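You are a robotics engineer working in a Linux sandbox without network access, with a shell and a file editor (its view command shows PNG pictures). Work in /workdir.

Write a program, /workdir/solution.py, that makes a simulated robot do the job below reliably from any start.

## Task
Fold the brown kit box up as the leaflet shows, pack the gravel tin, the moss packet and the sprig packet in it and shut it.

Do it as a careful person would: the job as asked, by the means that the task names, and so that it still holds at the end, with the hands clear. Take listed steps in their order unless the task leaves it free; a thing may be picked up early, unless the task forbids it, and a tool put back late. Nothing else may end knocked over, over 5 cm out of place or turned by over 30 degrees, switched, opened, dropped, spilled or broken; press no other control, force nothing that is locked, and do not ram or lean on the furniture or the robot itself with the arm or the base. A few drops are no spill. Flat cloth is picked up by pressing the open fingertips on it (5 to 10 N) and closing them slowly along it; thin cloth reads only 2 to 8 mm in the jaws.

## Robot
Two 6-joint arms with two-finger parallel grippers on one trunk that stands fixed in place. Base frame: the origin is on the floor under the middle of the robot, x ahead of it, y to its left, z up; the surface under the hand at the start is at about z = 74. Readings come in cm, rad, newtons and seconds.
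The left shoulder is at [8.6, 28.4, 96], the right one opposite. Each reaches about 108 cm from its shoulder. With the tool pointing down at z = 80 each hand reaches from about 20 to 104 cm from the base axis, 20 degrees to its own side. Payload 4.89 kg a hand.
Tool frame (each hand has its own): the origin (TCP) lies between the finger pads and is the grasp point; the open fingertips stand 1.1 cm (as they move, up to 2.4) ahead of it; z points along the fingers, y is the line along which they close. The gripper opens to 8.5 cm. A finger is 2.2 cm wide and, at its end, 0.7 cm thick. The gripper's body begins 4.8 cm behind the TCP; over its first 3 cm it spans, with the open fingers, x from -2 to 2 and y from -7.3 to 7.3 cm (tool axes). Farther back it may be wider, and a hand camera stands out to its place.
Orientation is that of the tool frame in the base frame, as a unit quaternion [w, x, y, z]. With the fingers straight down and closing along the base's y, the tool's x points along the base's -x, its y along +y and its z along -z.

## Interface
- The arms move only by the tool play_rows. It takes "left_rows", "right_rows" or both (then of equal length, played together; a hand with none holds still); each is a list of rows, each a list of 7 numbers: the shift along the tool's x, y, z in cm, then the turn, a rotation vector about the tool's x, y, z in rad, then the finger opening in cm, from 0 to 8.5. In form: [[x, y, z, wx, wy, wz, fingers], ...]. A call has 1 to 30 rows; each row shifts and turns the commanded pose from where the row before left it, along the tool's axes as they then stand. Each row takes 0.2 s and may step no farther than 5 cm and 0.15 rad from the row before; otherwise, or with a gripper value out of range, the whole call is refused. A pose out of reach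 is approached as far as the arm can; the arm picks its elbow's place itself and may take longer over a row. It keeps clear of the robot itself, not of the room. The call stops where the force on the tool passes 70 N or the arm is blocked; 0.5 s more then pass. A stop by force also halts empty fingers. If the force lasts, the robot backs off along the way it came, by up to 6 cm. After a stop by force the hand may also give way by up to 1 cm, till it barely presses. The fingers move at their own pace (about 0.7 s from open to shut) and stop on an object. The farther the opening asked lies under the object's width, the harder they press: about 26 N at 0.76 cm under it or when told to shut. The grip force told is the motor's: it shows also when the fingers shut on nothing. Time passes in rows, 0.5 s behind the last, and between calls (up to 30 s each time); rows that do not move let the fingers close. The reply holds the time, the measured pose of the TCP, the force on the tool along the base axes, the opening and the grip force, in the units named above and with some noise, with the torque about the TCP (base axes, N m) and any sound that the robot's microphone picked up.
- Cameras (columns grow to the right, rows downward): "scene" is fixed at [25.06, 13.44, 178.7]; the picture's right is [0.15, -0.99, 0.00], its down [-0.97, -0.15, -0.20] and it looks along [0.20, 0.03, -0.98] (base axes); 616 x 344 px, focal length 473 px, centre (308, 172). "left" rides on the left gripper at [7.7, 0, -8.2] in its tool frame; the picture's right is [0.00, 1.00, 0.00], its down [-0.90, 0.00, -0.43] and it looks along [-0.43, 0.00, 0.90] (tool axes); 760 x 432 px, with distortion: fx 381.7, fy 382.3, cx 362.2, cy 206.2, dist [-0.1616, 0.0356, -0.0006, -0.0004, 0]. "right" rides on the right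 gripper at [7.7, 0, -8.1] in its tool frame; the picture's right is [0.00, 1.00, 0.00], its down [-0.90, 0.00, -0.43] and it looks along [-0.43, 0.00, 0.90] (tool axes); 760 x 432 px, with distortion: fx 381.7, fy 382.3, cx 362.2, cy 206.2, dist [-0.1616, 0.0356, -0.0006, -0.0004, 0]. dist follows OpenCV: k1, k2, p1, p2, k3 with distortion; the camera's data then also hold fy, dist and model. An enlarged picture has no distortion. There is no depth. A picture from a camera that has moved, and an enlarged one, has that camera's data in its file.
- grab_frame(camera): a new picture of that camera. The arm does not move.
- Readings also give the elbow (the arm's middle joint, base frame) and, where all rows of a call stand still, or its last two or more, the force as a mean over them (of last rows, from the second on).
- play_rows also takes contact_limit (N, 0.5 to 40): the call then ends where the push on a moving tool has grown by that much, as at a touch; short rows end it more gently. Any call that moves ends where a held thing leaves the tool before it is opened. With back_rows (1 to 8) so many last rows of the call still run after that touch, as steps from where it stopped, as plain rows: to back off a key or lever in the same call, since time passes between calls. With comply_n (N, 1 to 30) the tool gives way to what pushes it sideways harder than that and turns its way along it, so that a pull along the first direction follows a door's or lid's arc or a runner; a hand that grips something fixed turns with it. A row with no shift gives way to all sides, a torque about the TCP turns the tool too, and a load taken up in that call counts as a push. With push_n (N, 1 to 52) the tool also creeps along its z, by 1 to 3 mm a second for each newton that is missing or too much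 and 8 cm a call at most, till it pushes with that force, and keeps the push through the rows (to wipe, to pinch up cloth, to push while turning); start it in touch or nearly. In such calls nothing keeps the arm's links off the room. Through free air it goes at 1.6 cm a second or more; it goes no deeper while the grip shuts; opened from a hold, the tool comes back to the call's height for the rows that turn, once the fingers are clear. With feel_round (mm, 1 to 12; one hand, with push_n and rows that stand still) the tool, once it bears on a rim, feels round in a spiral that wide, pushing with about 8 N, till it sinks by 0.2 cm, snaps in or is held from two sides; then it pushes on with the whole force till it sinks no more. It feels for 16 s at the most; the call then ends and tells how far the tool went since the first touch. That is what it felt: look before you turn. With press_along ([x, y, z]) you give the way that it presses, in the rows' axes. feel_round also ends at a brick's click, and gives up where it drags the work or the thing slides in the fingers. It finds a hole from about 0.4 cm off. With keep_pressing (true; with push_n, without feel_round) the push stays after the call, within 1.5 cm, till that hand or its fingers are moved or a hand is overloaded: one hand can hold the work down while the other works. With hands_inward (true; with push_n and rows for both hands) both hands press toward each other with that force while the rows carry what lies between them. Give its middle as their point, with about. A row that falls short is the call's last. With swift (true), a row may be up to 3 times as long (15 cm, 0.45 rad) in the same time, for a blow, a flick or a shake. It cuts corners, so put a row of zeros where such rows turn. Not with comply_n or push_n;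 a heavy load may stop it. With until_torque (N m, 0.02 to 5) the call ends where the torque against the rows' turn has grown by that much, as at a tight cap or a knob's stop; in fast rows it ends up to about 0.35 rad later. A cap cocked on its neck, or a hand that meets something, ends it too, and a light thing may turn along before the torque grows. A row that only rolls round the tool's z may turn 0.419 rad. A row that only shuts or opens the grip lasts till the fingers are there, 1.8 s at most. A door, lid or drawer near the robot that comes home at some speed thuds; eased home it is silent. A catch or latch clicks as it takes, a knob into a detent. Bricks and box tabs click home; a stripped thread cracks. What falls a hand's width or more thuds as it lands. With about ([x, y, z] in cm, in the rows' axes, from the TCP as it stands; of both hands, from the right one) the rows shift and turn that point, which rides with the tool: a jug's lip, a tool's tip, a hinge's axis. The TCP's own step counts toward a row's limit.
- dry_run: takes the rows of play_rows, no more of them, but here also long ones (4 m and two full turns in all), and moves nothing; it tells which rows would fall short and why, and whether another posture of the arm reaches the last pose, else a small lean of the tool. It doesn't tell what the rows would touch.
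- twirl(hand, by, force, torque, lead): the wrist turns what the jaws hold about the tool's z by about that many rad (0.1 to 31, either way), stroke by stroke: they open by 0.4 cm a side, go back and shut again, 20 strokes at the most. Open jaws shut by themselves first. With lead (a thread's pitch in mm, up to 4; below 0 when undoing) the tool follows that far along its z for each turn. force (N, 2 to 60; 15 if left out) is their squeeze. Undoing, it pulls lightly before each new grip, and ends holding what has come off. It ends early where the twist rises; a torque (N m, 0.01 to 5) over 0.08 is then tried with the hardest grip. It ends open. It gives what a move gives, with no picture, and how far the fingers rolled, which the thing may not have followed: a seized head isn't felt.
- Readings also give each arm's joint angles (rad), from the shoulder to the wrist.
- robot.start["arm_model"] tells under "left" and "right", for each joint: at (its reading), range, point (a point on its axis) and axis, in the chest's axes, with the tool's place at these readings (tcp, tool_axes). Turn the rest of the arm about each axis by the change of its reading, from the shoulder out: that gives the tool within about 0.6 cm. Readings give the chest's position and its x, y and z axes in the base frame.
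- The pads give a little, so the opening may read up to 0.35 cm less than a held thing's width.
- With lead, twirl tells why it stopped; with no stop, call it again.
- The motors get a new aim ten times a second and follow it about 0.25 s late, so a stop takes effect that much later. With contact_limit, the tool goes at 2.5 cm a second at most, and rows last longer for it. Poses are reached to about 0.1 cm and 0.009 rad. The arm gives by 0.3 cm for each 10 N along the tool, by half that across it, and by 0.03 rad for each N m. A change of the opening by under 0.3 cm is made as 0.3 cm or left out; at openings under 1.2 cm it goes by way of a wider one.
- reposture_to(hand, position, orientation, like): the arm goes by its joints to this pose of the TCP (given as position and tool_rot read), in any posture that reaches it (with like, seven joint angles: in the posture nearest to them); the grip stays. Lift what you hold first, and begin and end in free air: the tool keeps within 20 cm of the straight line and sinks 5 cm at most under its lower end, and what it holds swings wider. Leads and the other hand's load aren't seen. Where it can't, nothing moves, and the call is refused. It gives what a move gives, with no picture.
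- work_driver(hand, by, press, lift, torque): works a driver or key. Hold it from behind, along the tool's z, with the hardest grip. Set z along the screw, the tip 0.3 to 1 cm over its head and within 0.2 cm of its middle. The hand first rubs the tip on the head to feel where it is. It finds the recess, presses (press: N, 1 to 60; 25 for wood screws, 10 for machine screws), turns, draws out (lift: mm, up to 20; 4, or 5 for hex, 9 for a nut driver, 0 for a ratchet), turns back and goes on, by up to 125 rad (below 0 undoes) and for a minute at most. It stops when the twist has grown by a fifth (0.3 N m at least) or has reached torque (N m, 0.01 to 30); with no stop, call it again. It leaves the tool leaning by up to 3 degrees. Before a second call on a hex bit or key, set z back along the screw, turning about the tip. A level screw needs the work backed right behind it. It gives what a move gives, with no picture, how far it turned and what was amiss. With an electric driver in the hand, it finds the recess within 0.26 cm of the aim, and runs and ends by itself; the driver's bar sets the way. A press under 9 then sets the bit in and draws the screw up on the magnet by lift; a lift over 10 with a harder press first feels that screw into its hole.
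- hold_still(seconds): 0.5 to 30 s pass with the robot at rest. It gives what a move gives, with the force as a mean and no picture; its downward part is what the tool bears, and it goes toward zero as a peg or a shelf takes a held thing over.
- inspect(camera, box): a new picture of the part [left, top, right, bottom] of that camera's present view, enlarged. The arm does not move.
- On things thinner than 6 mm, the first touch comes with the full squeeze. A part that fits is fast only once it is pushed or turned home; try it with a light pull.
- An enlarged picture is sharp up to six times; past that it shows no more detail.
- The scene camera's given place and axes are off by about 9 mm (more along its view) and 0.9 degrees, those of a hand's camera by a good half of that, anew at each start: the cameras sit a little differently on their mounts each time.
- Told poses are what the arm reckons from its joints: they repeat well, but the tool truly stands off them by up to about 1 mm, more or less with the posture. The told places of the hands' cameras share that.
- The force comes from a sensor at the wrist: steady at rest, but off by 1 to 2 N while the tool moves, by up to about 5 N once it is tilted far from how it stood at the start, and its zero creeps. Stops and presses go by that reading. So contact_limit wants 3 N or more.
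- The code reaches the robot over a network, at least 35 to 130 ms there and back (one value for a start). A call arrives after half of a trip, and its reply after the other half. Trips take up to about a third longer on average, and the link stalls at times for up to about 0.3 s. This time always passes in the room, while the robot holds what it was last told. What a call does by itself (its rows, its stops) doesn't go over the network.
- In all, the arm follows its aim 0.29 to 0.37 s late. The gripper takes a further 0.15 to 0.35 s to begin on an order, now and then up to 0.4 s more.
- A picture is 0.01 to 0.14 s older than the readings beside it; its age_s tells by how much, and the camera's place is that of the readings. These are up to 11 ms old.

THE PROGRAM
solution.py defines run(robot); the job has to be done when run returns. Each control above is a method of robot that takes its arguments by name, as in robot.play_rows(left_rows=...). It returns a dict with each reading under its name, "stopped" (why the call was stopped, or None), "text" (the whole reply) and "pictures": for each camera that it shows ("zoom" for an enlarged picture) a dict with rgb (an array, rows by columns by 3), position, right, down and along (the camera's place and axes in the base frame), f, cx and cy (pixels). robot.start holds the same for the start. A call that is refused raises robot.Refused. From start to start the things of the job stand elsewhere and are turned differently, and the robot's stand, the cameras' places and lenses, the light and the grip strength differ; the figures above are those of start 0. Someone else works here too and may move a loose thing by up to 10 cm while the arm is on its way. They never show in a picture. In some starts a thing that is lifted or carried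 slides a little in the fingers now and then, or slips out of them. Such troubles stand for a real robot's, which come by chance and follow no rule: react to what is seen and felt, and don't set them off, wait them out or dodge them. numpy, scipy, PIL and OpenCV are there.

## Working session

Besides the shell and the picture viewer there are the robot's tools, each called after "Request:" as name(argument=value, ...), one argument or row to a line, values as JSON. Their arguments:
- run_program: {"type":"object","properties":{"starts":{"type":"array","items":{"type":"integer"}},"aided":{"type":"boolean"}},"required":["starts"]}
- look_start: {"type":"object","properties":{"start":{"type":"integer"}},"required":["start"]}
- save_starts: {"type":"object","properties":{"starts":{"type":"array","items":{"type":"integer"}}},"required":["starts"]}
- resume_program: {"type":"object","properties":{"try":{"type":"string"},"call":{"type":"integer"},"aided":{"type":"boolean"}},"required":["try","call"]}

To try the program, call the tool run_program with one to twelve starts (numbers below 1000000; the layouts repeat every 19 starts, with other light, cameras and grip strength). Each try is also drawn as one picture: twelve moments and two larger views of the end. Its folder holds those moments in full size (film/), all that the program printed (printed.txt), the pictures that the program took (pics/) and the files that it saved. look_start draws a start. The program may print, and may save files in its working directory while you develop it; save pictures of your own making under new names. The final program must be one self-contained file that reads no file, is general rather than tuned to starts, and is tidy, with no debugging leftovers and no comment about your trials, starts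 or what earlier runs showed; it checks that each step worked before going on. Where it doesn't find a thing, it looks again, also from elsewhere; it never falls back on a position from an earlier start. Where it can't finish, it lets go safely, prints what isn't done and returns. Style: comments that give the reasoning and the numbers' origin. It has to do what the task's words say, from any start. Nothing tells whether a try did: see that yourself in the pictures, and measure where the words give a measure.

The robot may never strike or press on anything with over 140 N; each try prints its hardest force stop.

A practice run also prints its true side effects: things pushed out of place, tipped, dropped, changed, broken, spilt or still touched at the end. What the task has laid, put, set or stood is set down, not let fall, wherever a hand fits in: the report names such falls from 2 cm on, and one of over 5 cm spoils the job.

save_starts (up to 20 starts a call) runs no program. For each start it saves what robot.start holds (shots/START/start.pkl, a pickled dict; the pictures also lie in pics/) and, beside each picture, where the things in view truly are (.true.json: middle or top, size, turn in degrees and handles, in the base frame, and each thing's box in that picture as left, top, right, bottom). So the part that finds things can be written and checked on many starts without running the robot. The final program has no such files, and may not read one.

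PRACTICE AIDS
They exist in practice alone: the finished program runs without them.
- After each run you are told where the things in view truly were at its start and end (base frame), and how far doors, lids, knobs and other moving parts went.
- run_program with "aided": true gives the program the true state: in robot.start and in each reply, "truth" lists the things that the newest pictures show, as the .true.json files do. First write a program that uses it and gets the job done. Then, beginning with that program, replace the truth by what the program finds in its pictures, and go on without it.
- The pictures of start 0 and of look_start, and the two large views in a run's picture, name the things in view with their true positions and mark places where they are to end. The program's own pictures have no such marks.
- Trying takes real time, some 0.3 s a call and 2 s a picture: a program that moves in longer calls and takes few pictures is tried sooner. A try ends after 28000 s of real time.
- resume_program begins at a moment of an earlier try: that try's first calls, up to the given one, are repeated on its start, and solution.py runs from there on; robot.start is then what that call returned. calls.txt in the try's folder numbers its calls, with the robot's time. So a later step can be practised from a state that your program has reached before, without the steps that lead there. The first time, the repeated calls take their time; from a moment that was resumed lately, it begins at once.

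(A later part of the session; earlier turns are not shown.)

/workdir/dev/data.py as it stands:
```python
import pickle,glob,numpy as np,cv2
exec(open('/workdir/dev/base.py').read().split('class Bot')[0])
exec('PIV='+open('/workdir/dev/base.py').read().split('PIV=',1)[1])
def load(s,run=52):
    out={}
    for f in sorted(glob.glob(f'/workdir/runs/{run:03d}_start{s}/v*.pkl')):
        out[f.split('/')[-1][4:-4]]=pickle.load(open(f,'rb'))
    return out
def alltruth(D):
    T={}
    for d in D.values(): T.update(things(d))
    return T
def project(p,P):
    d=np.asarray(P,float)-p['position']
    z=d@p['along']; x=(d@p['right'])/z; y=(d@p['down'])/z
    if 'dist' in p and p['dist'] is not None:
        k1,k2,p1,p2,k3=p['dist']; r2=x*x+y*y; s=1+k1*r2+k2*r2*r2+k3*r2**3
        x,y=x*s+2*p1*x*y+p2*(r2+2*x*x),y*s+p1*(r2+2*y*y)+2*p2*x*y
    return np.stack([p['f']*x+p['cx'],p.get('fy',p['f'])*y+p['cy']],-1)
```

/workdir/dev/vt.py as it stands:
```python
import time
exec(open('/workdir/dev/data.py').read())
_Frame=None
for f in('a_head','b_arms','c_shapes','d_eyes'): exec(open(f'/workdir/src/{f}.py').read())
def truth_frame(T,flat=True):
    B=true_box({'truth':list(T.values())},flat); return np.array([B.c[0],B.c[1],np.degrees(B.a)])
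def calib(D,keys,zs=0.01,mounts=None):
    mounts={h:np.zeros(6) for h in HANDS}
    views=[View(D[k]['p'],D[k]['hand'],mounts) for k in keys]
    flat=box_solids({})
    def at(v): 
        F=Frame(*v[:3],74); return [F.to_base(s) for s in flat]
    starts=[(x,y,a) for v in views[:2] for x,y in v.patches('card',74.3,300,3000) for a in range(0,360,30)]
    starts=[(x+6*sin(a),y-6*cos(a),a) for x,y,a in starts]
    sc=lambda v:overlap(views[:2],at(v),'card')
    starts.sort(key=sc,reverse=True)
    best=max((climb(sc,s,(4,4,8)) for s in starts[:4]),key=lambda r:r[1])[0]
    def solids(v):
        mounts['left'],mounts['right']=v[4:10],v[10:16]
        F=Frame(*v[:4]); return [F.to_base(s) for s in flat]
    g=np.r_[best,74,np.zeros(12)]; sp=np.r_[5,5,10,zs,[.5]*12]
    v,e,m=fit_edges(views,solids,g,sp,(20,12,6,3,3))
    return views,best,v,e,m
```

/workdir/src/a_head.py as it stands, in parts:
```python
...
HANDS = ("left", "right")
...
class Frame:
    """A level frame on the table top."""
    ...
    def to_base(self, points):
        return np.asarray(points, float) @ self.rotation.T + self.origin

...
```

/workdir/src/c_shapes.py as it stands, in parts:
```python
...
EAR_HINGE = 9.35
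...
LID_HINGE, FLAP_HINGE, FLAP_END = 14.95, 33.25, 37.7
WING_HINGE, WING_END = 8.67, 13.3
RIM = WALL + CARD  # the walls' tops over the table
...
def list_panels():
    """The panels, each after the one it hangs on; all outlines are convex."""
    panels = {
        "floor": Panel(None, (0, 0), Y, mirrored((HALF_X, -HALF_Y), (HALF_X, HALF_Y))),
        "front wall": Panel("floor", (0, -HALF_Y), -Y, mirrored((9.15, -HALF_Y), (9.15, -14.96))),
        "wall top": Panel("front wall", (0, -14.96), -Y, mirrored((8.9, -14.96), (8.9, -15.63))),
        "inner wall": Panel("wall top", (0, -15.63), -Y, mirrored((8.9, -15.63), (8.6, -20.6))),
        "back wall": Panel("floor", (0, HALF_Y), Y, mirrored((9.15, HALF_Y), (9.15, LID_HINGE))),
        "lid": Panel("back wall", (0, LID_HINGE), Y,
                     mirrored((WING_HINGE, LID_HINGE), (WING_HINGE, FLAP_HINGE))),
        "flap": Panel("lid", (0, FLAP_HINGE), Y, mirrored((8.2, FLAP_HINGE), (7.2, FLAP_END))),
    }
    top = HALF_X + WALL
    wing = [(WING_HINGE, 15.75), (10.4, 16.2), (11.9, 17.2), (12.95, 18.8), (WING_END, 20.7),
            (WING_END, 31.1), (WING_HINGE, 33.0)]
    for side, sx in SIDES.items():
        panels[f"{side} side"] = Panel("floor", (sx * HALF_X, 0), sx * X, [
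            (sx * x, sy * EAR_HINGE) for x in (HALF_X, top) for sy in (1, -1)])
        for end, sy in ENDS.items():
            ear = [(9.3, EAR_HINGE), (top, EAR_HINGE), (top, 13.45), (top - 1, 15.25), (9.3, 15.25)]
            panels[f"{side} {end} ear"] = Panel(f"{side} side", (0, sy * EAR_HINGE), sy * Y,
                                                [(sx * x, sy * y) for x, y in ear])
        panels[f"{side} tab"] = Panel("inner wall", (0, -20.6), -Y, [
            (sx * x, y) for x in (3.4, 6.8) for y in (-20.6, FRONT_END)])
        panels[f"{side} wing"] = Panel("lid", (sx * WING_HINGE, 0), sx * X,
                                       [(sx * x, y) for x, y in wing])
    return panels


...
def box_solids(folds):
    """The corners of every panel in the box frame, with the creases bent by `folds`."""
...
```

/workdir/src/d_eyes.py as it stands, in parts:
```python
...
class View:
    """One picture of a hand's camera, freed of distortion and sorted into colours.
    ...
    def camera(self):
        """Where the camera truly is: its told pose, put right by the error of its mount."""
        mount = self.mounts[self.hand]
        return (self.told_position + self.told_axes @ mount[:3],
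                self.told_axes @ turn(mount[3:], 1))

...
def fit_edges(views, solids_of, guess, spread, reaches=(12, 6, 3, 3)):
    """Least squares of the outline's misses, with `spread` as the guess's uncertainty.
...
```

```bash
cd /workdir; python3 - <<'E'
s=open('src/c_shapes.py').read()
s=s.replace("""[(WING_HINGE, 15.75), (10.4, 16.2), (11.9, 17.2), (12.95, 18.8), (WING_END, 20.7),
            (WING_END, 31.1), (WING_HINGE, 33.0)]""","""[(WING_HINGE, 15.6), (10.3, 16.15), (11.5, 17.35), (12.5, 18.9), (WING_END, 20.7),
            (WING_END, 30.95), (WING_HINGE, 32.8)]
    ear = [(9.4, EAR_HINGE), (14.3, EAR_HINGE), (14.3, 13.4), (13.3, 15.25), (9.4, 15.25)]""")
s=s.replace("""            ear = [(9.3, EAR_HINGE), (top, EAR_HINGE), (top, 13.45), (top - 1, 15.25), (9.3, 15.25)]
""","")
s=s.replace("WING_END = 8.67, 13.3","WING_END = 8.67, 13.25")
open('src/c_shapes.py','w').write(s)
E
python3 dev/outl2.py; python3 - <<'E'
exec(open('/workdir/dev/vt.py').read())
for s in (0,2,9,10,14,17):
    D=load(s); T=alltruth(D); t=truth_frame(T)
    for zs in(1,.01):
        views,best,v,e,m=calib(D,['sv_left','sv_right','c1_left','c1_right','c2_left','c2_right'],zs)
        w=lambda a:np.r_[a[:2],(a[2]+180)%360-180]
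        print(s,'fine',w(v[:3]-t),'z',v[3].round(2),'L',v[4:10],'R',v[10:],[float(x.std().round(2)) for x in m])
E
```

```text
2 [ 0.32  0.11 -0.33  0.13  0.26  0.17  0.12  0.4  -0.38  0.47  0.27 -0.4 ] [0.53, 0.59, 0.76, 0.83, 0.7, 0.77]
9 [ 0.11 -0.41 -0.71 -0.13 -0.26 -0.34  0.26  0.36  0.93 -0.07 -0.17 -0.16] [0.51, 0.62, 1.0, 0.61, 0.49, 0.88]
14 [-0.45  0.2  -0.8  -0.05 -0.08  0.23  0.35  0.21  0.58 -0.32 -0.22  0.06] [0.42, 0.58, 0.55, 0.72, 0.5, 0.73]
17 [-0.07  0.01  0.49  0.34 -0.35  0.43 -0.18  0.56  0.44  0.58  0.58  0.37] [0.57, 0.7, 0.66, 0.66, 0.47, 1.04]
0 [-0.14  0.68  0.67 -0.57 -0.23 -0.37  0.73  0.94 -0.84  1.01 -0.65  0.04] [0.52, 0.85, 0.75, 1.02, 0.59, 1.12]
10 [0.11 0.77 0.41 0.3  0.23 0.33 0.48 0.44 0.07 0.04 0.24 0.65] [0.55, 0.88, 0.73, 1.44, 0.91, 1.24]
((-20.9, 3.4), (-20.9, 6.8)) 228 0.052 0.128
((-20.6, 8.6), (-20.6, 8.6)) 405 0.092 0.125
((-20.6, 8.6), (-15.63, 8.9)) 296 -0.01 0.153
((-15.25, 9.4), (-15.25, 13.3)) 243 0.014 0.123
((-15.25, 13.3), (-13.4, 14.3)) 104 -0.07 0.078
((-13.4, 14.3), (-9.35, 14.3)) 213 -0.039 0.087
((-9.35, 14.45), (9.35, 14.45)) 1293 0.007 0.085
((9.35, 14.3), (13.4, 14.3)) 280 -0.025 0.067
((13.4, 14.3), (15.25, 13.3)) 141 -0.004 0.091
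((14.95, 8.67), (33.25, 8.67)) 32 0.192 0.066
((15.25, 9.4), (15.25, 13.3)) 261 0.109 0.115
((15.6, 8.67), (16.15, 10.3)) 18 0.12 0.095
((16.15, 10.3), (17.35, 11.5)) 121 -0.064 0.089
((17.35, 11.5), (18.9, 12.5)) 112 -0.094 0.078
((18.9, 12.5), (20.7, 13.25)) 124 -0.031 0.074
((20.7, 13.25), (30.95, 13.25)) 606 -0.025 0.054
((30.95, 13.25), (32.8, 8.67)) 289 -0.07 0.077
((33.25, 8.2), (37.7, 7.2)) 257 -0.015 0.075
((33.25, 8.67), (33.25, 8.67)) 24 0.233 0.099
((37.7, 7.2), (37.7, 7.2)) 409 0.07 0.083
0 fine [-0.17 -0.01 -0.6 ] z 73.45 L [ 0.04  0.49  1.25 -0.61 -0.46  0.17] R [ 0.71 -0.24  0.13  0.2  -0.56  0.33] [0.53, 0.61, 0.71, 0.6, 0.99, 0.36]
0 fine [-0.15 -0.   -0.6 ] z 74.0 L [ 0.03  0.7   0.7  -0.58 -0.43  0.19] R [ 0.72  0.03 -0.42  0.27 -0.57  0.27] [0.58, 0.68, 0.77, 0.81, 0.78, 0.42]
2 fine [ 0.03 -0.09  0.06] z 73.7 L [ 0.36  0.07 -0.04  0.18  0.2   0.09] R [ 0.23  0.36 -0.17  0.53  0.12 -0.42] [0.46, 0.46, 0.64, 0.41, 0.58, 0.51]
2 fine [ 0.04 -0.1   0.06] z 74.0 L [ 0.36  0.22 -0.33  0.21  0.21  0.13] R [ 0.25  0.53 -0.47  0.59  0.1  -0.45] [0.47, 0.47, 0.66, 0.4, 0.58, 0.54]
9 fine [-0.04  0.06 -0.04] z 73.35 L [ 0.11 -0.65 -0.1  -0.16 -0.23 -0.29] R [ 0.27  0.19  1.55 -0.05 -0.14 -0.14] [0.48, 0.68, 0.53, 0.51, 0.51, 1.2]
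9 fine [-0.02  0.01 -0.05] z 73.99 L [ 0.12 -0.39 -0.71 -0.11 -0.26 -0.28] R [ 0.26  0.37  0.93 -0.07 -0.17 -0.17] [0.52, 0.67, 0.92, 0.62, 0.46, 0.92]
10 fine [-0.24  0.14 -0.64] z 73.93 L [0.23 0.58 0.52 0.11 0.11 0.9 ] R [0.28 0.52 0.05 0.22 0.35 0.75] [0.47, 0.62, 0.75, 0.72, 0.7, 0.66]
10 fine [-0.24  0.14 -0.64] z 74.0 L [0.23 0.63 0.45 0.14 0.11 0.91] R [ 0.28  0.56 -0.01  0.24  0.35  0.74] [0.46, 0.65, 0.76, 0.73, 0.7, 0.66]
14 fine [-0.04 -0.03 -0.23] z 74.04 L [-0.36  0.18 -0.81 -0.11 -0.17  0.41] R [ 0.37  0.22  0.58 -0.3  -0.27  0.21] [0.44, 0.57, 0.56, 0.5, 0.49, 0.61]
14 fine [-0.04 -0.03 -0.23] z 74.0 L [-0.36  0.17 -0.78 -0.11 -0.17  0.41] R [ 0.37  0.2   0.62 -0.3  -0.26  0.21] [0.45, 0.56, 0.58, 0.5, 0.49, 0.6]
17 fine [ 0.04 -0.02  0.06] z 73.65 L [-0.02 -0.08  0.86  0.34 -0.41  0.32] R [-0.17  0.4   0.77  0.54  0.56  0.43] [0.54, 0.61, 0.54, 0.46, 0.56, 1.01]
17 fine [ 0.04 -0.03  0.06] z 74.0 L [-0.03  0.02  0.51  0.34 -0.39  0.33] R [-0.16  0.53  0.44  0.56  0.56  0.4 ] [0.57, 0.6, 0.67, 0.51, 0.5, 0.87]
```

```bash
cd /workdir; cat > dev/cal2.py <<'E'
exec(open('/workdir/dev/vt.py').read())
def project(self, points):
    position, axes = self.camera(); m=self.mounts[self.hand+'lens']
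    local = (points - position) @ axes
    depth = np.where(local[..., 2:] > 1, local[..., 2:], np.nan)
    return self.centre + m[1:3]+ self.focal*(1+m[0]/100)*(1,1+m[3]/100) * local[..., :2] / depth
View.project=project
flat=box_solids({})
w=lambda a:np.r_[a[:2],(a[2]+180)%360-180]
for s in (0,2,9,10,14,17):
  D=load(s); T=alltruth(D); t=truth_frame(T)
  for ls in ([1,.001,.001,.001],[1,5,5,1]):
    mounts={h:np.zeros(6) for h in HANDS}; mounts.update({h+'lens':np.zeros(4) for h in HANDS})
    keys=['sv_left','sv_right','c1_left','c1_right','c2_left','c2_right']
    views=[View(D[k]['p'],D[k]['hand'],mounts) for k in keys]
    def solids(v):
        mounts['left'],mounts['right'],mounts['leftlens'],mounts['rightlens']=v[4:10],v[10:16],v[16:20],v[20:24]
        F=Frame(*v[:4]); return [F.to_base(s) for s in flat]
    v,e,m=fit_edges(views,solids,np.r_[t,74,np.zeros(20)],np.r_[5,5,10,.01,[.5]*12,ls,ls],(20,12,6,3,3))
    print(s,w(v[:3]-t),'L',v[4:10],v[16:20],'R',v[10:16],v[20:24],[float(x.std().round(2)) for x in m])
  for vw in views:
    def so(p):
        F=Frame(*p,74); return [F.to_base(s) for s in flat]
    p,e,m=fit_edges([vw],so,v[:3],np.r_[5,5,10.]); print('  ',w(p-t),end='')
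  print()
E
python3 dev/cal2.py
```

```text
Traceback (most recent call last):
  File "/workdir/dev/cal2.py", line 19, in <module>
    v,e,m=fit_edges(views,solids,np.r_[t,74,np.zeros(20)],np.r_[5,5,10,.01,[.5]*12,ls,ls],(20,12,6,3,3))
          ~~~~~~~~~^^^^^^^^^^^^^^^^^^^^^^^^^^^^^^^^^^^^^^^^^^^^^^^^^^^^^^^^^^^^^^^^^^^^^^^^^^^^^^^^^^^^^
  File "<string>", line 174, in fit_edges
  File "<string>", line 93, in card_edges
  File "<string>", line 68, in hulls
  File "/workdir/dev/cal2.py", line 6, in project
    return self.centre + m[1:3]+ self.focal*(1+m[0]/100)*(1,1+m[3]/100) * local[..., :2] / depth
                                 ~~~~~~~~~~~~~~~~~~~~~~~^~~~~~~~~~~~~~~
TypeError: can't multiply sequence by non-int of type 'numpy.float64'
```

```bash
cd /workdir; sed -i 's/\*(1,1+m\[3\]\/100)/*vec(1,1+m[3]\/100)/' dev/cal2.py; python3 dev/cal2.py
```

```text
0 [-0.16  0.07 -0.74] L [ 0.07  0.58  0.14 -0.72 -0.46  0.34] [1.17 0.   0.   0.  ] R [ 0.96  0.36  1.84  0.79 -0.91  0.44] [-5. -0.  0.  0.] [0.46, 0.7, 0.7, 0.45, 0.55, 0.42]
0 [-0.16  0.08 -0.79] L [ 0.16  0.52  0.2  -0.77 -0.22  0.36] [ 0.91  2.49 -0.18  0.23] R [ 0.51  1.07  0.64 -0.   -0.83  0.64] [-2.37 -3.36 11.19 -0.68] [0.43, 0.6, 0.71, 0.39, 0.49, 0.38]
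   [-0.16  0.1  -0.76]   [-0.18  0.01 -0.88]   [-0.16  0.13 -0.82]   [-0.17  0.07 -0.76]   [-0.14  0.18 -0.77]   [-0.17  0.04 -0.7 ]
2 [ 0.05 -0.11  0.14] L [0.23 0.33 0.34 0.39 0.36 0.07] [-1.54  0.    0.    0.  ] R [ 0.24  0.53 -0.5   0.59  0.1  -0.51] [ 0.05 -0.    0.   -0.  ] [0.54, 0.46, 0.63, 0.4, 0.57, 0.53]
2 [ 0.05 -0.11  0.14] L [ 0.39  0.56 -0.04  0.13  0.35 -0.02] [-0.7   1.37  3.63 -0.21] R [ 0.16  0.67 -0.72  0.46  0.13 -0.48] [ 0.53 -0.53  1.96 -0.14] [0.44, 0.43, 0.65, 0.41, 0.54, 0.49]
   [ 0.04 -0.12  0.12]   [ 0.04 -0.11  0.11]   [ 0.04 -0.11  0.12]   [ 0.05 -0.1   0.15]   [ 0.05 -0.14  0.21]   [ 0.05 -0.1   0.16]
9 [-0.05  0.08 -0.1 ] L [ 0.06 -0.31 -0.46 -0.02 -0.18 -0.21] [-0.57  0.    0.   -0.  ] R [ 0.51  0.76  2.29  0.41 -0.47 -0.14] [-3.23 -0.    0.    0.  ] [0.48, 0.64, 0.57, 0.35, 0.41, 1.28]
9 [-0.05  0.06 -0.08] L [ 0.15  0.03 -0.95 -0.35 -0.21 -0.25] [ 0.48  0.45  4.89 -0.3 ] R [ 0.37  0.83  1.82 -0.08 -0.36 -0.09] [-2.3  -0.33  4.22  0.16] [0.45, 0.58, 0.53, 0.35, 0.47, 1.16]
   [-0.04  0.06 -0.04]   [-0.02 -0.02 -0.06]   [-0.04  0.09 -0.04]   [-0.05  0.04 -0.08]   [-0.07  0.14 -0.16]   [ 0.05 -0.24 -0.05]
10 [-0.24  0.17 -0.78] L [ 0.35  0.52 -0.03 -0.02 -0.03  1.02] [ 1.11  0.   -0.    0.  ] R [0.5  0.67 0.97 0.44 0.08 0.86] [-2.33 -0.    0.    0.  ] [0.48, 0.63, 0.75, 0.52, 0.62, 0.63]
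10 [-0.25  0.2  -0.96] L [ 0.37 -0.16  0.94  0.29  0.41  1.24] [-1.34  3.02 -7.51  0.93] R [ 0.07  1.49  0.1  -0.2   0.16  1.22] [-0.34 -2.84 11.38 -0.93] [0.4, 0.47, 0.66, 0.48, 0.44, 0.53]
   [-0.27  0.19 -0.97]   [-0.27  0.17 -1.02]   [-0.24  0.19 -0.95]   [-0.26  0.21 -0.95]   [-0.23  0.22 -0.92]   [-0.24  0.22 -0.93]
14 [-0.05 -0.03 -0.3 ] L [-0.27  0.1  -1.11 -0.21 -0.28  0.46] [ 0.79  0.   -0.    0.  ] R [ 0.46  0.29  1.06 -0.17 -0.38  0.28] [-1.05  0.    0.    0.  ] [0.44, 0.61, 0.54, 0.46, 0.52, 0.57]
14 [-0.05 -0.03 -0.32] L [-0.22 -0.11 -0.56  0.18 -0.03  0.46] [-0.46  2.24 -4.3   0.22] R [ 0.43  0.41  0.46 -0.64 -0.19  0.32] [ 0.26  1.03  4.3  -0.01] [0.41, 0.51, 0.52, 0.47, 0.43, 0.52]
   [-0.05 -0.04 -0.24]   [-0.04 -0.06 -0.27]   [-0.04 -0.03 -0.3 ]   [-0.06 -0.03 -0.32]   [-0.06 -0.02 -0.38]   [-0.07 -0.02 -0.33]
17 [0.03 0.   0.03] L [-0.09  0.06  0.64  0.38 -0.33  0.38] [-0.3  0.   0.   0. ] R [-0.04  0.71  1.15  0.77  0.4   0.42] [-1.66 -0.    0.    0.  ] [0.52, 0.64, 0.55, 0.38, 0.45, 1.07]
17 [ 0.04 -0.05  0.05] L [ 0.16  0.4   0.42  0.11 -0.38  0.25] [ 0.22  1.8   4.62 -0.18] R [-0.08  0.42  1.52  0.74  0.2   0.43] [-2.75 -1.8  -1.31  0.55] [0.54, 0.63, 0.58, 0.36, 0.56, 0.58]
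   [ 0.04 -0.    0.14]   [ 0.03 -0.09 -0.02]   [ 0.03 -0.03  0.04]   [ 0.04 -0.07  0.07]   [0.02 0.06 0.02]   [ 0.06 -0.2   0.03]
```

```bash
cd /workdir; for r in 029 030 031 032; do echo "#### $r"; awk '/^def run/{p=1} p' runs/${r}_start0/solution.py; done; echo; tail -25 runs/029_start0/printed.txt | cut -c1-170
```

```text
#### 029
def run(robot):
    b=Bot(robot); b.grip['left']=0; b.pic('scene'); b.wait(); B=true_box(b.last); h='right'
    H=np.array([-9.65,0.15]); X=-1
    def fw(a,r=9.7):
        a=rad(a); n=np.array([-np.sin(a),-np.cos(a)])
        c=H+r*np.array([-np.cos(a),np.sin(a)])+0.15*n
        R=ytool(30); return W(B,(X,*(c-0.8*R[1:,1])),R,0)
    R=ytool(30)
    b.go(right=[W(B,(X,-22.5,12),R,0),W(B,(X,-22.3,0.8),R,0),W(B,(X,-20.2,0.8),R,0)]); log(b,B,h,'under')
    b.go(right=[fw(x) for x in range(15,91,5)],step=1); log(b,B,h,f'fw90')
    def iw(f):
        s=np.interp(f,(0,45,90,130,180),(3.6,3.4,3.6,4.0,3.0)); lean=np.interp(f,(0,90),(30,0))
        f=rad(f); n=np.array([-np.cos(f),np.sin(f)])
        c=np.array([-9.65,5.46])+0.67*np.array([np.sin(f/2),np.cos(f/2)])+s*np.array([np.sin(f),np.cos(f)])
        return ypush(B,X,c,n,lean)
    for f in range(20,181,20):
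        b.go(right=[iw(x) for x in range(f-15,f+1,5)],step=1); log(b,B,h,f'iw{f}')
    p=tip(b,B,h); R=ytool(0)
    for d in ((0,-0.3,0),(0,-0.3,-0.3),(0,-0.3,-0.6),(0,-0.3,-0.9),(0,-0.3,-1.2),(0,-0.3,-1.5)):
        b.go(right=W(B,p+d,R,0),step=0.1); log(b,B,h,str(d[1:]))
        if b.last['right_wrist_force'][2]>35: break
    b.go(right=W(B,p+(0,1,0),R,0),step=0.2); log(b,B,h,'back')
#### 030
def run(robot):
    b=Bot(robot); b.grip['left']=0; b.grip['right']=0; b.pic('scene'); b.wait(); B=true_box(b.last); h='right'
    X=-1; R=ytool(0); log(b,B,h,'0')
    b.go(right=W(B,(X,-5.6,6.0),R,0),step=0.4); log(b,B,h,'flat'); b.pic('right','s0')
    for w in (1.4,2.8,4.0):
        b.go(right=W(B,(X,-6.0,6.0),R,w,1),step=0.3); log(b,B,h,f'w{w}',1)
    b.pic('right','s1')
    for z in (5.3,4.5,3.7,2.8,1.9):
        b.go(right=W(B,(X,-6.1,z),R,w,1),step=0.4); log(b,B,h,f'z{z}',1)
        b.pic('right',f's2{60-z*10:.0f}')
    for w,z in ((3,1.5),(2,1.3)):
        b.go(right=W(B,(X,-10,z),R,w,-1),step=0.3); log(b,B,h,f'w{w}',1)
    b.go(right=W(B,(X,-9.32,1.2),R,0),step=0.3); b.wait(1); log(b,B,h,'shut'); print(b.last['right_grip_width'])
    for z in (0.9,0.6,0.3):
        b.go(right=W(B,(X,-9.32,z),R,0),step=0.1); log(b,B,h,f'z{z}')
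    b.pic('right','s3')
#### 031
def run(robot):
    b=Bot(robot); b.grip['left']=0; b.grip['right']=0; b.pic('scene'); b.wait(); B=true_box(b.last); h='right'
    X=-1; R=ytool(0); log(b,B,h,'0')
    b.cmd[h]=W(B,(X,-9.15,1.2),R,0)[:2]
    for z in (1.5,1.8,2.1,1.8,1.5,1.2,0.9,0.6):
        b.go(right=W(B,(X,-9.15,z),R,0),step=0.1); log(b,B,h,f'z{z}'); print(b.last['right_grip_width'],[l for l in b.last['text'].split('\n') if 'click' in l])
    b.pic('right','s3')
    b.go(right=[W(B,(X,-9.15,1.3),R,4)]*4); log(b,B,h,'open')
    b.go(right=W(B,(X,-9.15,10),R,4)); log(b,B,h,'up')
    b.pic('scene','s1'); b.pic('right','s2')
#### 032
def run(robot):
    b=Bot(robot); b.grip['left']=0; b.pic('scene'); b.wait(); B=true_box(b.last); h='right'
    X=-1; R=ytool(0); log(b,B,h,'0')
    b.go(right=[W(B,(X,-8.9,8),R,0)]*5+[W(B,(X,-8.9,6.2),R,0)])
    for z in (5.8,5.5,5.2,4.9,4.6,4.3):
        b.go(right=W(B,(X,-8.9,z),R,0),step=0.1); log(b,B,h,f'z{z}'); print([l for l in b.last['text'].split('\n') if not l.startswith(('left','right','chest','time'))])
    b.wait(6)
    b.go(right=W(B,(X,-8.9,10),R,0)); log(b,B,h,'up')
    b.wait(5); log(b,B,h,'up')
    b.go(left=[(*b.cmd['left'],4)]*4); up(b,'left',8)
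    b.wait(5); log(b,B,h,'up')
    b.pic('scene','s1'); b.pic('right','s2')

under   [ -1.05 -20.04   0.86] [ 0.9 -1.4 -0.2] LS=78 RS=90 LFE=84 RFE=90 FW=18 WT=1 IW=1 | [42.6, 22.7, 74.1] -9 t0
fw90    [ -1.   -10.43   9.55] [ 1.  -2.1 -0.6] LS=77 RS=90 LFE=88 RFE=90 FW=85 WT=6 IW=5 | [42.6, 22.7, 74.1] -9 t0
iw20    [-1.04 -9.14  9.19] [ 1.3 -2.5  1.3] LS=77 RS=90 LFE=92 RFE=90 FW=90 WT=9 IW=8 | [42.6, 22.7, 74.1] -9 t0
iw40    [-1.02 -8.08  8.77] [-0.1 -3.7  3.6] LS=77 RS=90 LFE=93 RFE=93 FW=91 WT=20 IW=13 | [42.6, 22.7, 74.1] -9 t0
iw60    [-1.03 -7.08  8.03] [-0.8 -5.   3.6] LS=78 RS=90 LFE=97 RFE=106 FW=91 WT=35 IW=15 | [42.6, 22.7, 74.1] -9 t0
iw80    [-1.01 -5.99  7.03] [-0.1 -3.8  2.9] LS=81 RS=90 LFE=103 RFE=107 FW=91 WT=55 IW=15 | [42.6, 22.7, 74.1] -9 t0
iw100   [-1.07 -5.    5.8 ] [ 0.2 -3.5  6.3] LS=86 RS=90 LFE=106 RFE=108 FW=91 WT=72 IW=17 | [42.6, 22.7, 74.1] -9 t0
iw120   [-0.97 -4.72  4.64] [-0.8 -2.5 13. ] LS=86 RS=90 LFE=103 RFE=104 FW=91 WT=50 IW=57 | [42.6, 22.7, 74.1] -9 t0
iw140   [-1.03 -5.48  3.04] [-0.4  2.4  2.7] LS=88 RS=90 LFE=89 RFE=90 FW=87 WT=75 IW=58 | [42.6, 22.7, 74.1] -9 t0
iw160   [-0.97 -6.38  2.63] [0.3 5.7 0.3] LS=88 RS=90 LFE=89 RFE=90 FW=88 WT=75 IW=72 | [42.6, 22.6, 74.1] -9 t0
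iw180   [-1.   -7.22  2.59] [ 0.3  7.6 -0.8] LS=88 RS=90 LFE=89 RFE=90 FW=88 WT=75 IW=87 | [42.6, 22.5, 74.1] -8 t0
(-0.3, 0) [-1.01 -7.28  2.7 ] [ 0.9  6.6 -0.9] LS=88 RS=90 LFE=89 RFE=90 FW=88 WT=74 IW=86 | [42.6, 22.5, 74.1] -8 t0
(-0.3, -0.3) [-1.01 -7.28  2.64] [-0.6  2.7  3.9] LS=88 RS=90 LFE=89 RFE=90 FW=88 WT=75 IW=87 | [42.6, 22.5, 74.1] -8 t0
(-0.3, -0.6) [-0.98 -7.31  2.32] [0.4 3.5 4.9] LS=88 RS=90 LFE=90 RFE=90 FW=89 WT=77 IW=89 | [42.6, 22.5, 74.1] -8 t0
(-0.3, -0.9) [-1.05 -7.28  1.92] [0.4 3.2 3.4] LS=88 RS=90 LFE=90 RFE=90 FW=89 WT=77 IW=90 | [42.6, 22.5, 74.1] -8 t0
(-0.3, -1.2) [-1.04 -7.29  1.57] [-0.6  2.9  2.9] LS=88 RS=90 LFE=90 RFE=90 FW=89 WT=77 IW=92 | [42.6, 22.5, 74.1] -8 t0
(-0.3, -1.5) [-1.03 -7.28  1.54] [-1.4  2.   8.3] LS=88 RS=90 LFE=90 RFE=90 FW=89 WT=78 IW=92 | [42.6, 22.5, 74.1] -8 t0
back    [-1.01 -6.15  2.69] [-0.8  1.4  0.5] LS=88 RS=90 LFE=89 RFE=90 FW=87 WT=65 IW=77 | [42.6, 22.5, 74.1] -8 t0
```

```bash
cd /workdir; for r in 042 043 049; do echo "#### $r"; awk '/^def run/{p=1} p' runs/${r}_start0/solution.py; done; echo "### 050"; cat dev/t2_050.py
```

```text
#### 042
def run(robot):
    HIDE.update('LFE RFE WT'.split())
    b=Bot(robot); B=fresh(b)
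    up(b,'right',10); b.sync('right'); V=frame([0,0,-1],x=[-1,0,0])
    b.go(right=W(B,(0,-40,20),V,8.5))
    t=rad(45); R=frame([0,np.sin(t),-np.cos(t)],x=[0,1,0]); p=np.array([9.15,7.2,1.9])
    b.go(left=W(B,(9,5,14),R,3))
    pinch(b,B,'left',p,R)
    piv=np.array([0,9.65,0.15])
    tl=lambda a:W(B,piv+rotx(-a)@(p-piv)-[0,0,0.1],rotx(-a)@R,0)
    for a in range(15,91,15):
        b.go(left=[tl(a-k) for k in(10,5,0)],step=0.5); log(b,B,'left',f'a{a}'); print(b.last['left_moment'])
    b.pic('scene','s0'); b.wait(5)
    for a in range(60,-1,-30):
        b.go(left=[tl(a+k) for k in(25,20,15,10,5,0)],step=0.5); log(b,B,'left',f'a{a}')
    unpinch(b,'left'); B=fresh(b); log(b,B,'left',f'end')
#### 043
def run(robot):
    HIDE.update('LFE RFE WT LS RS FW IW LBE RBE'.split())
    b=Bot(robot); B=fresh(b); V=frame([0,0,-1],x=[-1,0,0]); O=Box((0,0),0)
    b.go(left=W(O,(50,55,25),V,8.5))
    T={'moss packet':dict(centre=[36.6,-18.9],yaw=28),'sprig packet':dict(centre=[67,-2.5],yaw=-123),'gravel tin':dict(centre=[48.6,-15],yaw=0)}
    for name,wd,spot in (('moss packet',4.5,(-3.2,-2.8)),('gravel tin',5.3,(4.4,-2.8)),('sprig packet',4,(0,4))):
        t=T[name]; c=t['centre']; a=(t['yaw']+90)%180-90
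        I=Box(c,rad(a))
        b.go(right=[W(I,(0,0,10),V,wd+2.5),W(I,(0,0,0.9),V,wd+2.5)]); b.sync('right')
        b.wait(2); F0=np.array(b.last['right_wrist_force'])
        p,R=b.cmd['right']; b.go(right=[(p,R,wd-0.8)]*5)
        b.go(right=(p+[0,0,7],R),step=2); b.wait(2); print(name,b.last['right_grip_width'],b.last['right_finger_force'],np.array(b.last['right_wrist_force'])-F0)
        Rp=B.R@V; q=B.P(*spot,p[2]-74+0.3)
        b.go(right=[(q+[0,0,6.7],Rp)]); b.go(right=[(q+[0,0,0.05],Rp)],step=1.5); log(b,B,'right','put')
        b.go(right=[(q+[0,0,0.05],Rp,wd+1.0)]*4); log(b,B,'right','open'); b.go(right=(q+[0,0,9],Rp))
    B=fresh(b)
    p=np.array([0,-9.32,2.6]); pinch(b,B,'right',p,V)
    G=Box((42,-8),0)
    b.go(right=W(G,p,V,0),step=2); log(b,G,'right','drag')
    unpinch(b,'right'); B=fresh(b); log(b,B,'right','rel')
    R=ry(20)
    b.go(right=W(B,(0,19,13),R,5)); b.pic('scene','s0')
    for z in (6,4,2,0.8): b.go(right=W(B,(0,21-z/4,z),R,5),step=1); log(b,B,'right',f'z{z}')
    b.go(right=W(B,(0,21,-0.2),R,5),step=0.15,contact_limit=6); b.press('right',40); log(b,B,'right','held')
    b.pic('scene','s1'); B=fresh(b)
#### 049
def run(robot):
    HIDE.update('LFE RFE WT LS RS FW IW LBE RBE'.split())
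    b=Bot(robot); B=fresh(b); V=frame([0,0,-1],x=[-1,0,0]); O=Box((0,0),0)
    b.grip['right']=5; up(b,'right',3); b.sync('right'); R=ry(25)
    b.go(right=W(B,(0,19.5,1.5),R,5))
    b.go(right=W(B,(0,19.5,-0.2),R,5),step=0.15,contact_limit=6); b.press('right',40)
    b.go(left=W(B,(0,40,16),V,3)); B=fresh(b)
    fold(b,B,'left',(0,33.25),(0,1),4.45,V,110,gap=3); B=fresh(b)
    Y=frame([0,0,-1],x=[0,1,0])
    b.go(left=W(B,(5,31,12),Y,8.5))
    fold(b,B,'left',(8.67,28),(1,0),4.63,Y,160); B=fresh(b)
    fold(b,B,'left',(-8.67,28),(-1,0),4.63,Y,160); B=fresh(b)
    b.go(left=W(B,(0,45,20),V,8.5)); up(b,'right',12); B=fresh(b)
    b.go(right=[W(B,(0,5,14),V,3)])
    p=np.array([0,-9.32,2.4]); pinch(b,B,'right',p,V)
    piv=np.array([0,-9.8,0]); tl=lambda a:W(B,piv+rotx(a)@(p-piv),rotx(a)@V,0)
    L=ry(-45)
    def edge(a):
        E=np.array([0,9.65,0.15])+23.75*np.array([0,np.cos(rad(a)),np.sin(rad(a))])
        return W(B,E+1.1*L[:,0]+2.5*L[:,2],L,0)
    b.go(left=[W(B,(0,40,10),L,0),W(B,(0,37,2),L,0)])
    b.go(right=[tl(a) for a in range(2,13,2)],step=0.5)
    b.go(left=edge(9),step=1)
    b.go(left=[edge(10),edge(14),edge(18)],right=[tl(8),tl(4),tl(0)],step=1)
    b.go(left=[edge(a) for a in range(22,47,4)],step=2)
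    b.go(left=[pl(B,(0,9.65,0.15),21,a,45) for a in range(50,96,5)],step=2); log(b,B,'left','95')
    unpinch(b,'right',5)
    b.go(right=[W(B,(0,-11,8),ry(40),0),W(B,(0,-8.5,7),ry(40),0)]); b.go(right=W(B,(0,-8.5,5),ry(40),0),step=0.15,contact_limit=3); b.press('right',10); log(b,B,'right','held')
    H=(0,9.65,5.45); lean=lambda a:np.interp(a,(100,180),(45,10))
    b.go(left=[pl(B,H,15.2,x,lean(x)) for x in range(105,141,5)],step=1.5); log(b,B,'left','140')
    up(b,'right',0.6); b.sync('right'); b.go(right=W(B,(0,-22,12),ry(40),0))
    b.go(left=[pl(B,H,15.2,x,lean(x)) for x in (145,150,155,160,163)],step=1.5); b.wait(4); log(b,B,'left','163')
    b.go(left=[pl(B,H,15.2,x,lean(x)) for x in range(160,109,-10)],step=2); log(b,B,'left','free')
    b.go(left=[W(B,(0,16,16),ry(-30),8.5),W(B,(0,14,1.0),ry(-30),8.5),W(B,(0,11.35,1.0),ry(-30),8.5)]); log(b,B,'left','stop')
    b.go(right=[W(B,(0,-16,22),V,7),straddle(B,55,2.5)]); B=fresh(b)
    b.go(right=[straddle(B,e,2.5) for e in (50,45,40,35,30,24)],step=1.5); log(b,B,'right','e24',1)
    for o in (1.5,0.5,-0.5): b.go(right=straddle(B,24,o),step=0.5); log(b,B,'right',f'o{o}',-1)
    for e in (20,16,13,10): b.go(right=straddle(B,e,-0.5),step=0.5); log(b,B,'right',f'e{e}',-1)
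    b.go(right=straddle(B,10,2.5),step=0.5); log(b,B,'right',f'out',-1)
    b.go(right=straddle(B,16,2.5),step=0.5); b.wait(3); log(b,B,'right',f'test',-1)
    for e in (6,3,0,-1): b.go(right=straddle(B,e,2.5),step=0.5); log(b,B,'right',f'e{e}',1)
    up(b,'right',10); log(b,B,'right','up'); b.go(left=[W(B,(0,15,3),ry(-30),8.5),W(B,(0,30,20),ry(-30),8.5)]); b.go(right=W(B,(0,-25,20),V,8.5))
    for i in range(3): b.wait(30); log(b,B,'right','wait')
    b.pic('scene','s0')
### 050
def run(robot):
    HIDE.update('LFE RFE WT LS RS FW IW LBE RBE'.split())
    b=Bot(robot); B=fresh(b); V=frame([0,0,-1],x=[-1,0,0]); b.grip['left']=b.grip['right']=0
    H=(0,9.65,5.45)
    b.go(left=[pl(B,H,r,98,45) for r in (14,12,10)],step=1.5); log(b,B,'left','slid')
    unpinch(b,'right',5)
    b.go(right=[W(B,(0,-11,8),ry(40),0),W(B,(0,-8.5,7),ry(40),0)]); b.go(right=W(B,(0,-8.5,5),ry(40),0),step=0.15,contact_limit=3); b.press('right',10); log(b,B,'right','held')
    b.go(left=[pl(B,H,10,x,45) for x in range(100,141,5)],step=1.5); b.wait(3); log(b,B,'left','140')
    up(b,'right',0.6); b.sync('right'); b.go(right=W(B,(0,-22,14),ry(40),0))
    b.go(left=[pl(B,H,r,x,45) for x,r in ((145,9.3),(150,8.6),(155,8))],step=1.5); b.wait(3); log(b,B,'left','155')
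    b.go(right=[W(B,(0,-16,22),V,7),straddle(B,40,3,hy=9.65)])
    b.go(right=[straddle(B,e,3,hy=9.65) for e in (35,30,24)],step=1.5); log(b,B,'right','e24',1)
    b.go(left=[W(B,(0,7,14),ry(-45),0),W(B,(0,16,12),ry(-30),8.5),W(B,(0,14,1.0),ry(-30),8.5),W(B,(0,11.15,1.0),ry(-30),8.5)]); log(b,B,'left','stop')
    for o in (1.5,0.5,-0.5): b.go(right=straddle(B,24,o,10.35),step=0.5); log(b,B,'right',f'o{o}',-1)
    for e in (20,16,13,10): b.go(right=straddle(B,e,-0.5,10.35),step=0.5); log(b,B,'right',f'e{e}',-1)
    b.go(right=straddle(B,10,2.5),step=0.5); log(b,B,'right',f'out',-1)
    b.go(right=straddle(B,13,2.5),step=0.5); b.wait(3); log(b,B,'right',f'test',-1)
    for e in (6,3,0,-1): b.go(right=straddle(B,e,2.5),step=0.5); log(b,B,'right',f'e{e}',1)
    up(b,'right',10); log(b,B,'right','up'); b.go(left=[W(B,(0,15,3),ry(-30),8.5),W(B,(0,30,20),ry(-30),8.5)]); b.go(right=W(B,(0,-25,20),V,8.5))
    for i in range(3): b.wait(30); log(b,B,'right','wait')
    b.pic('scene','s0')
```

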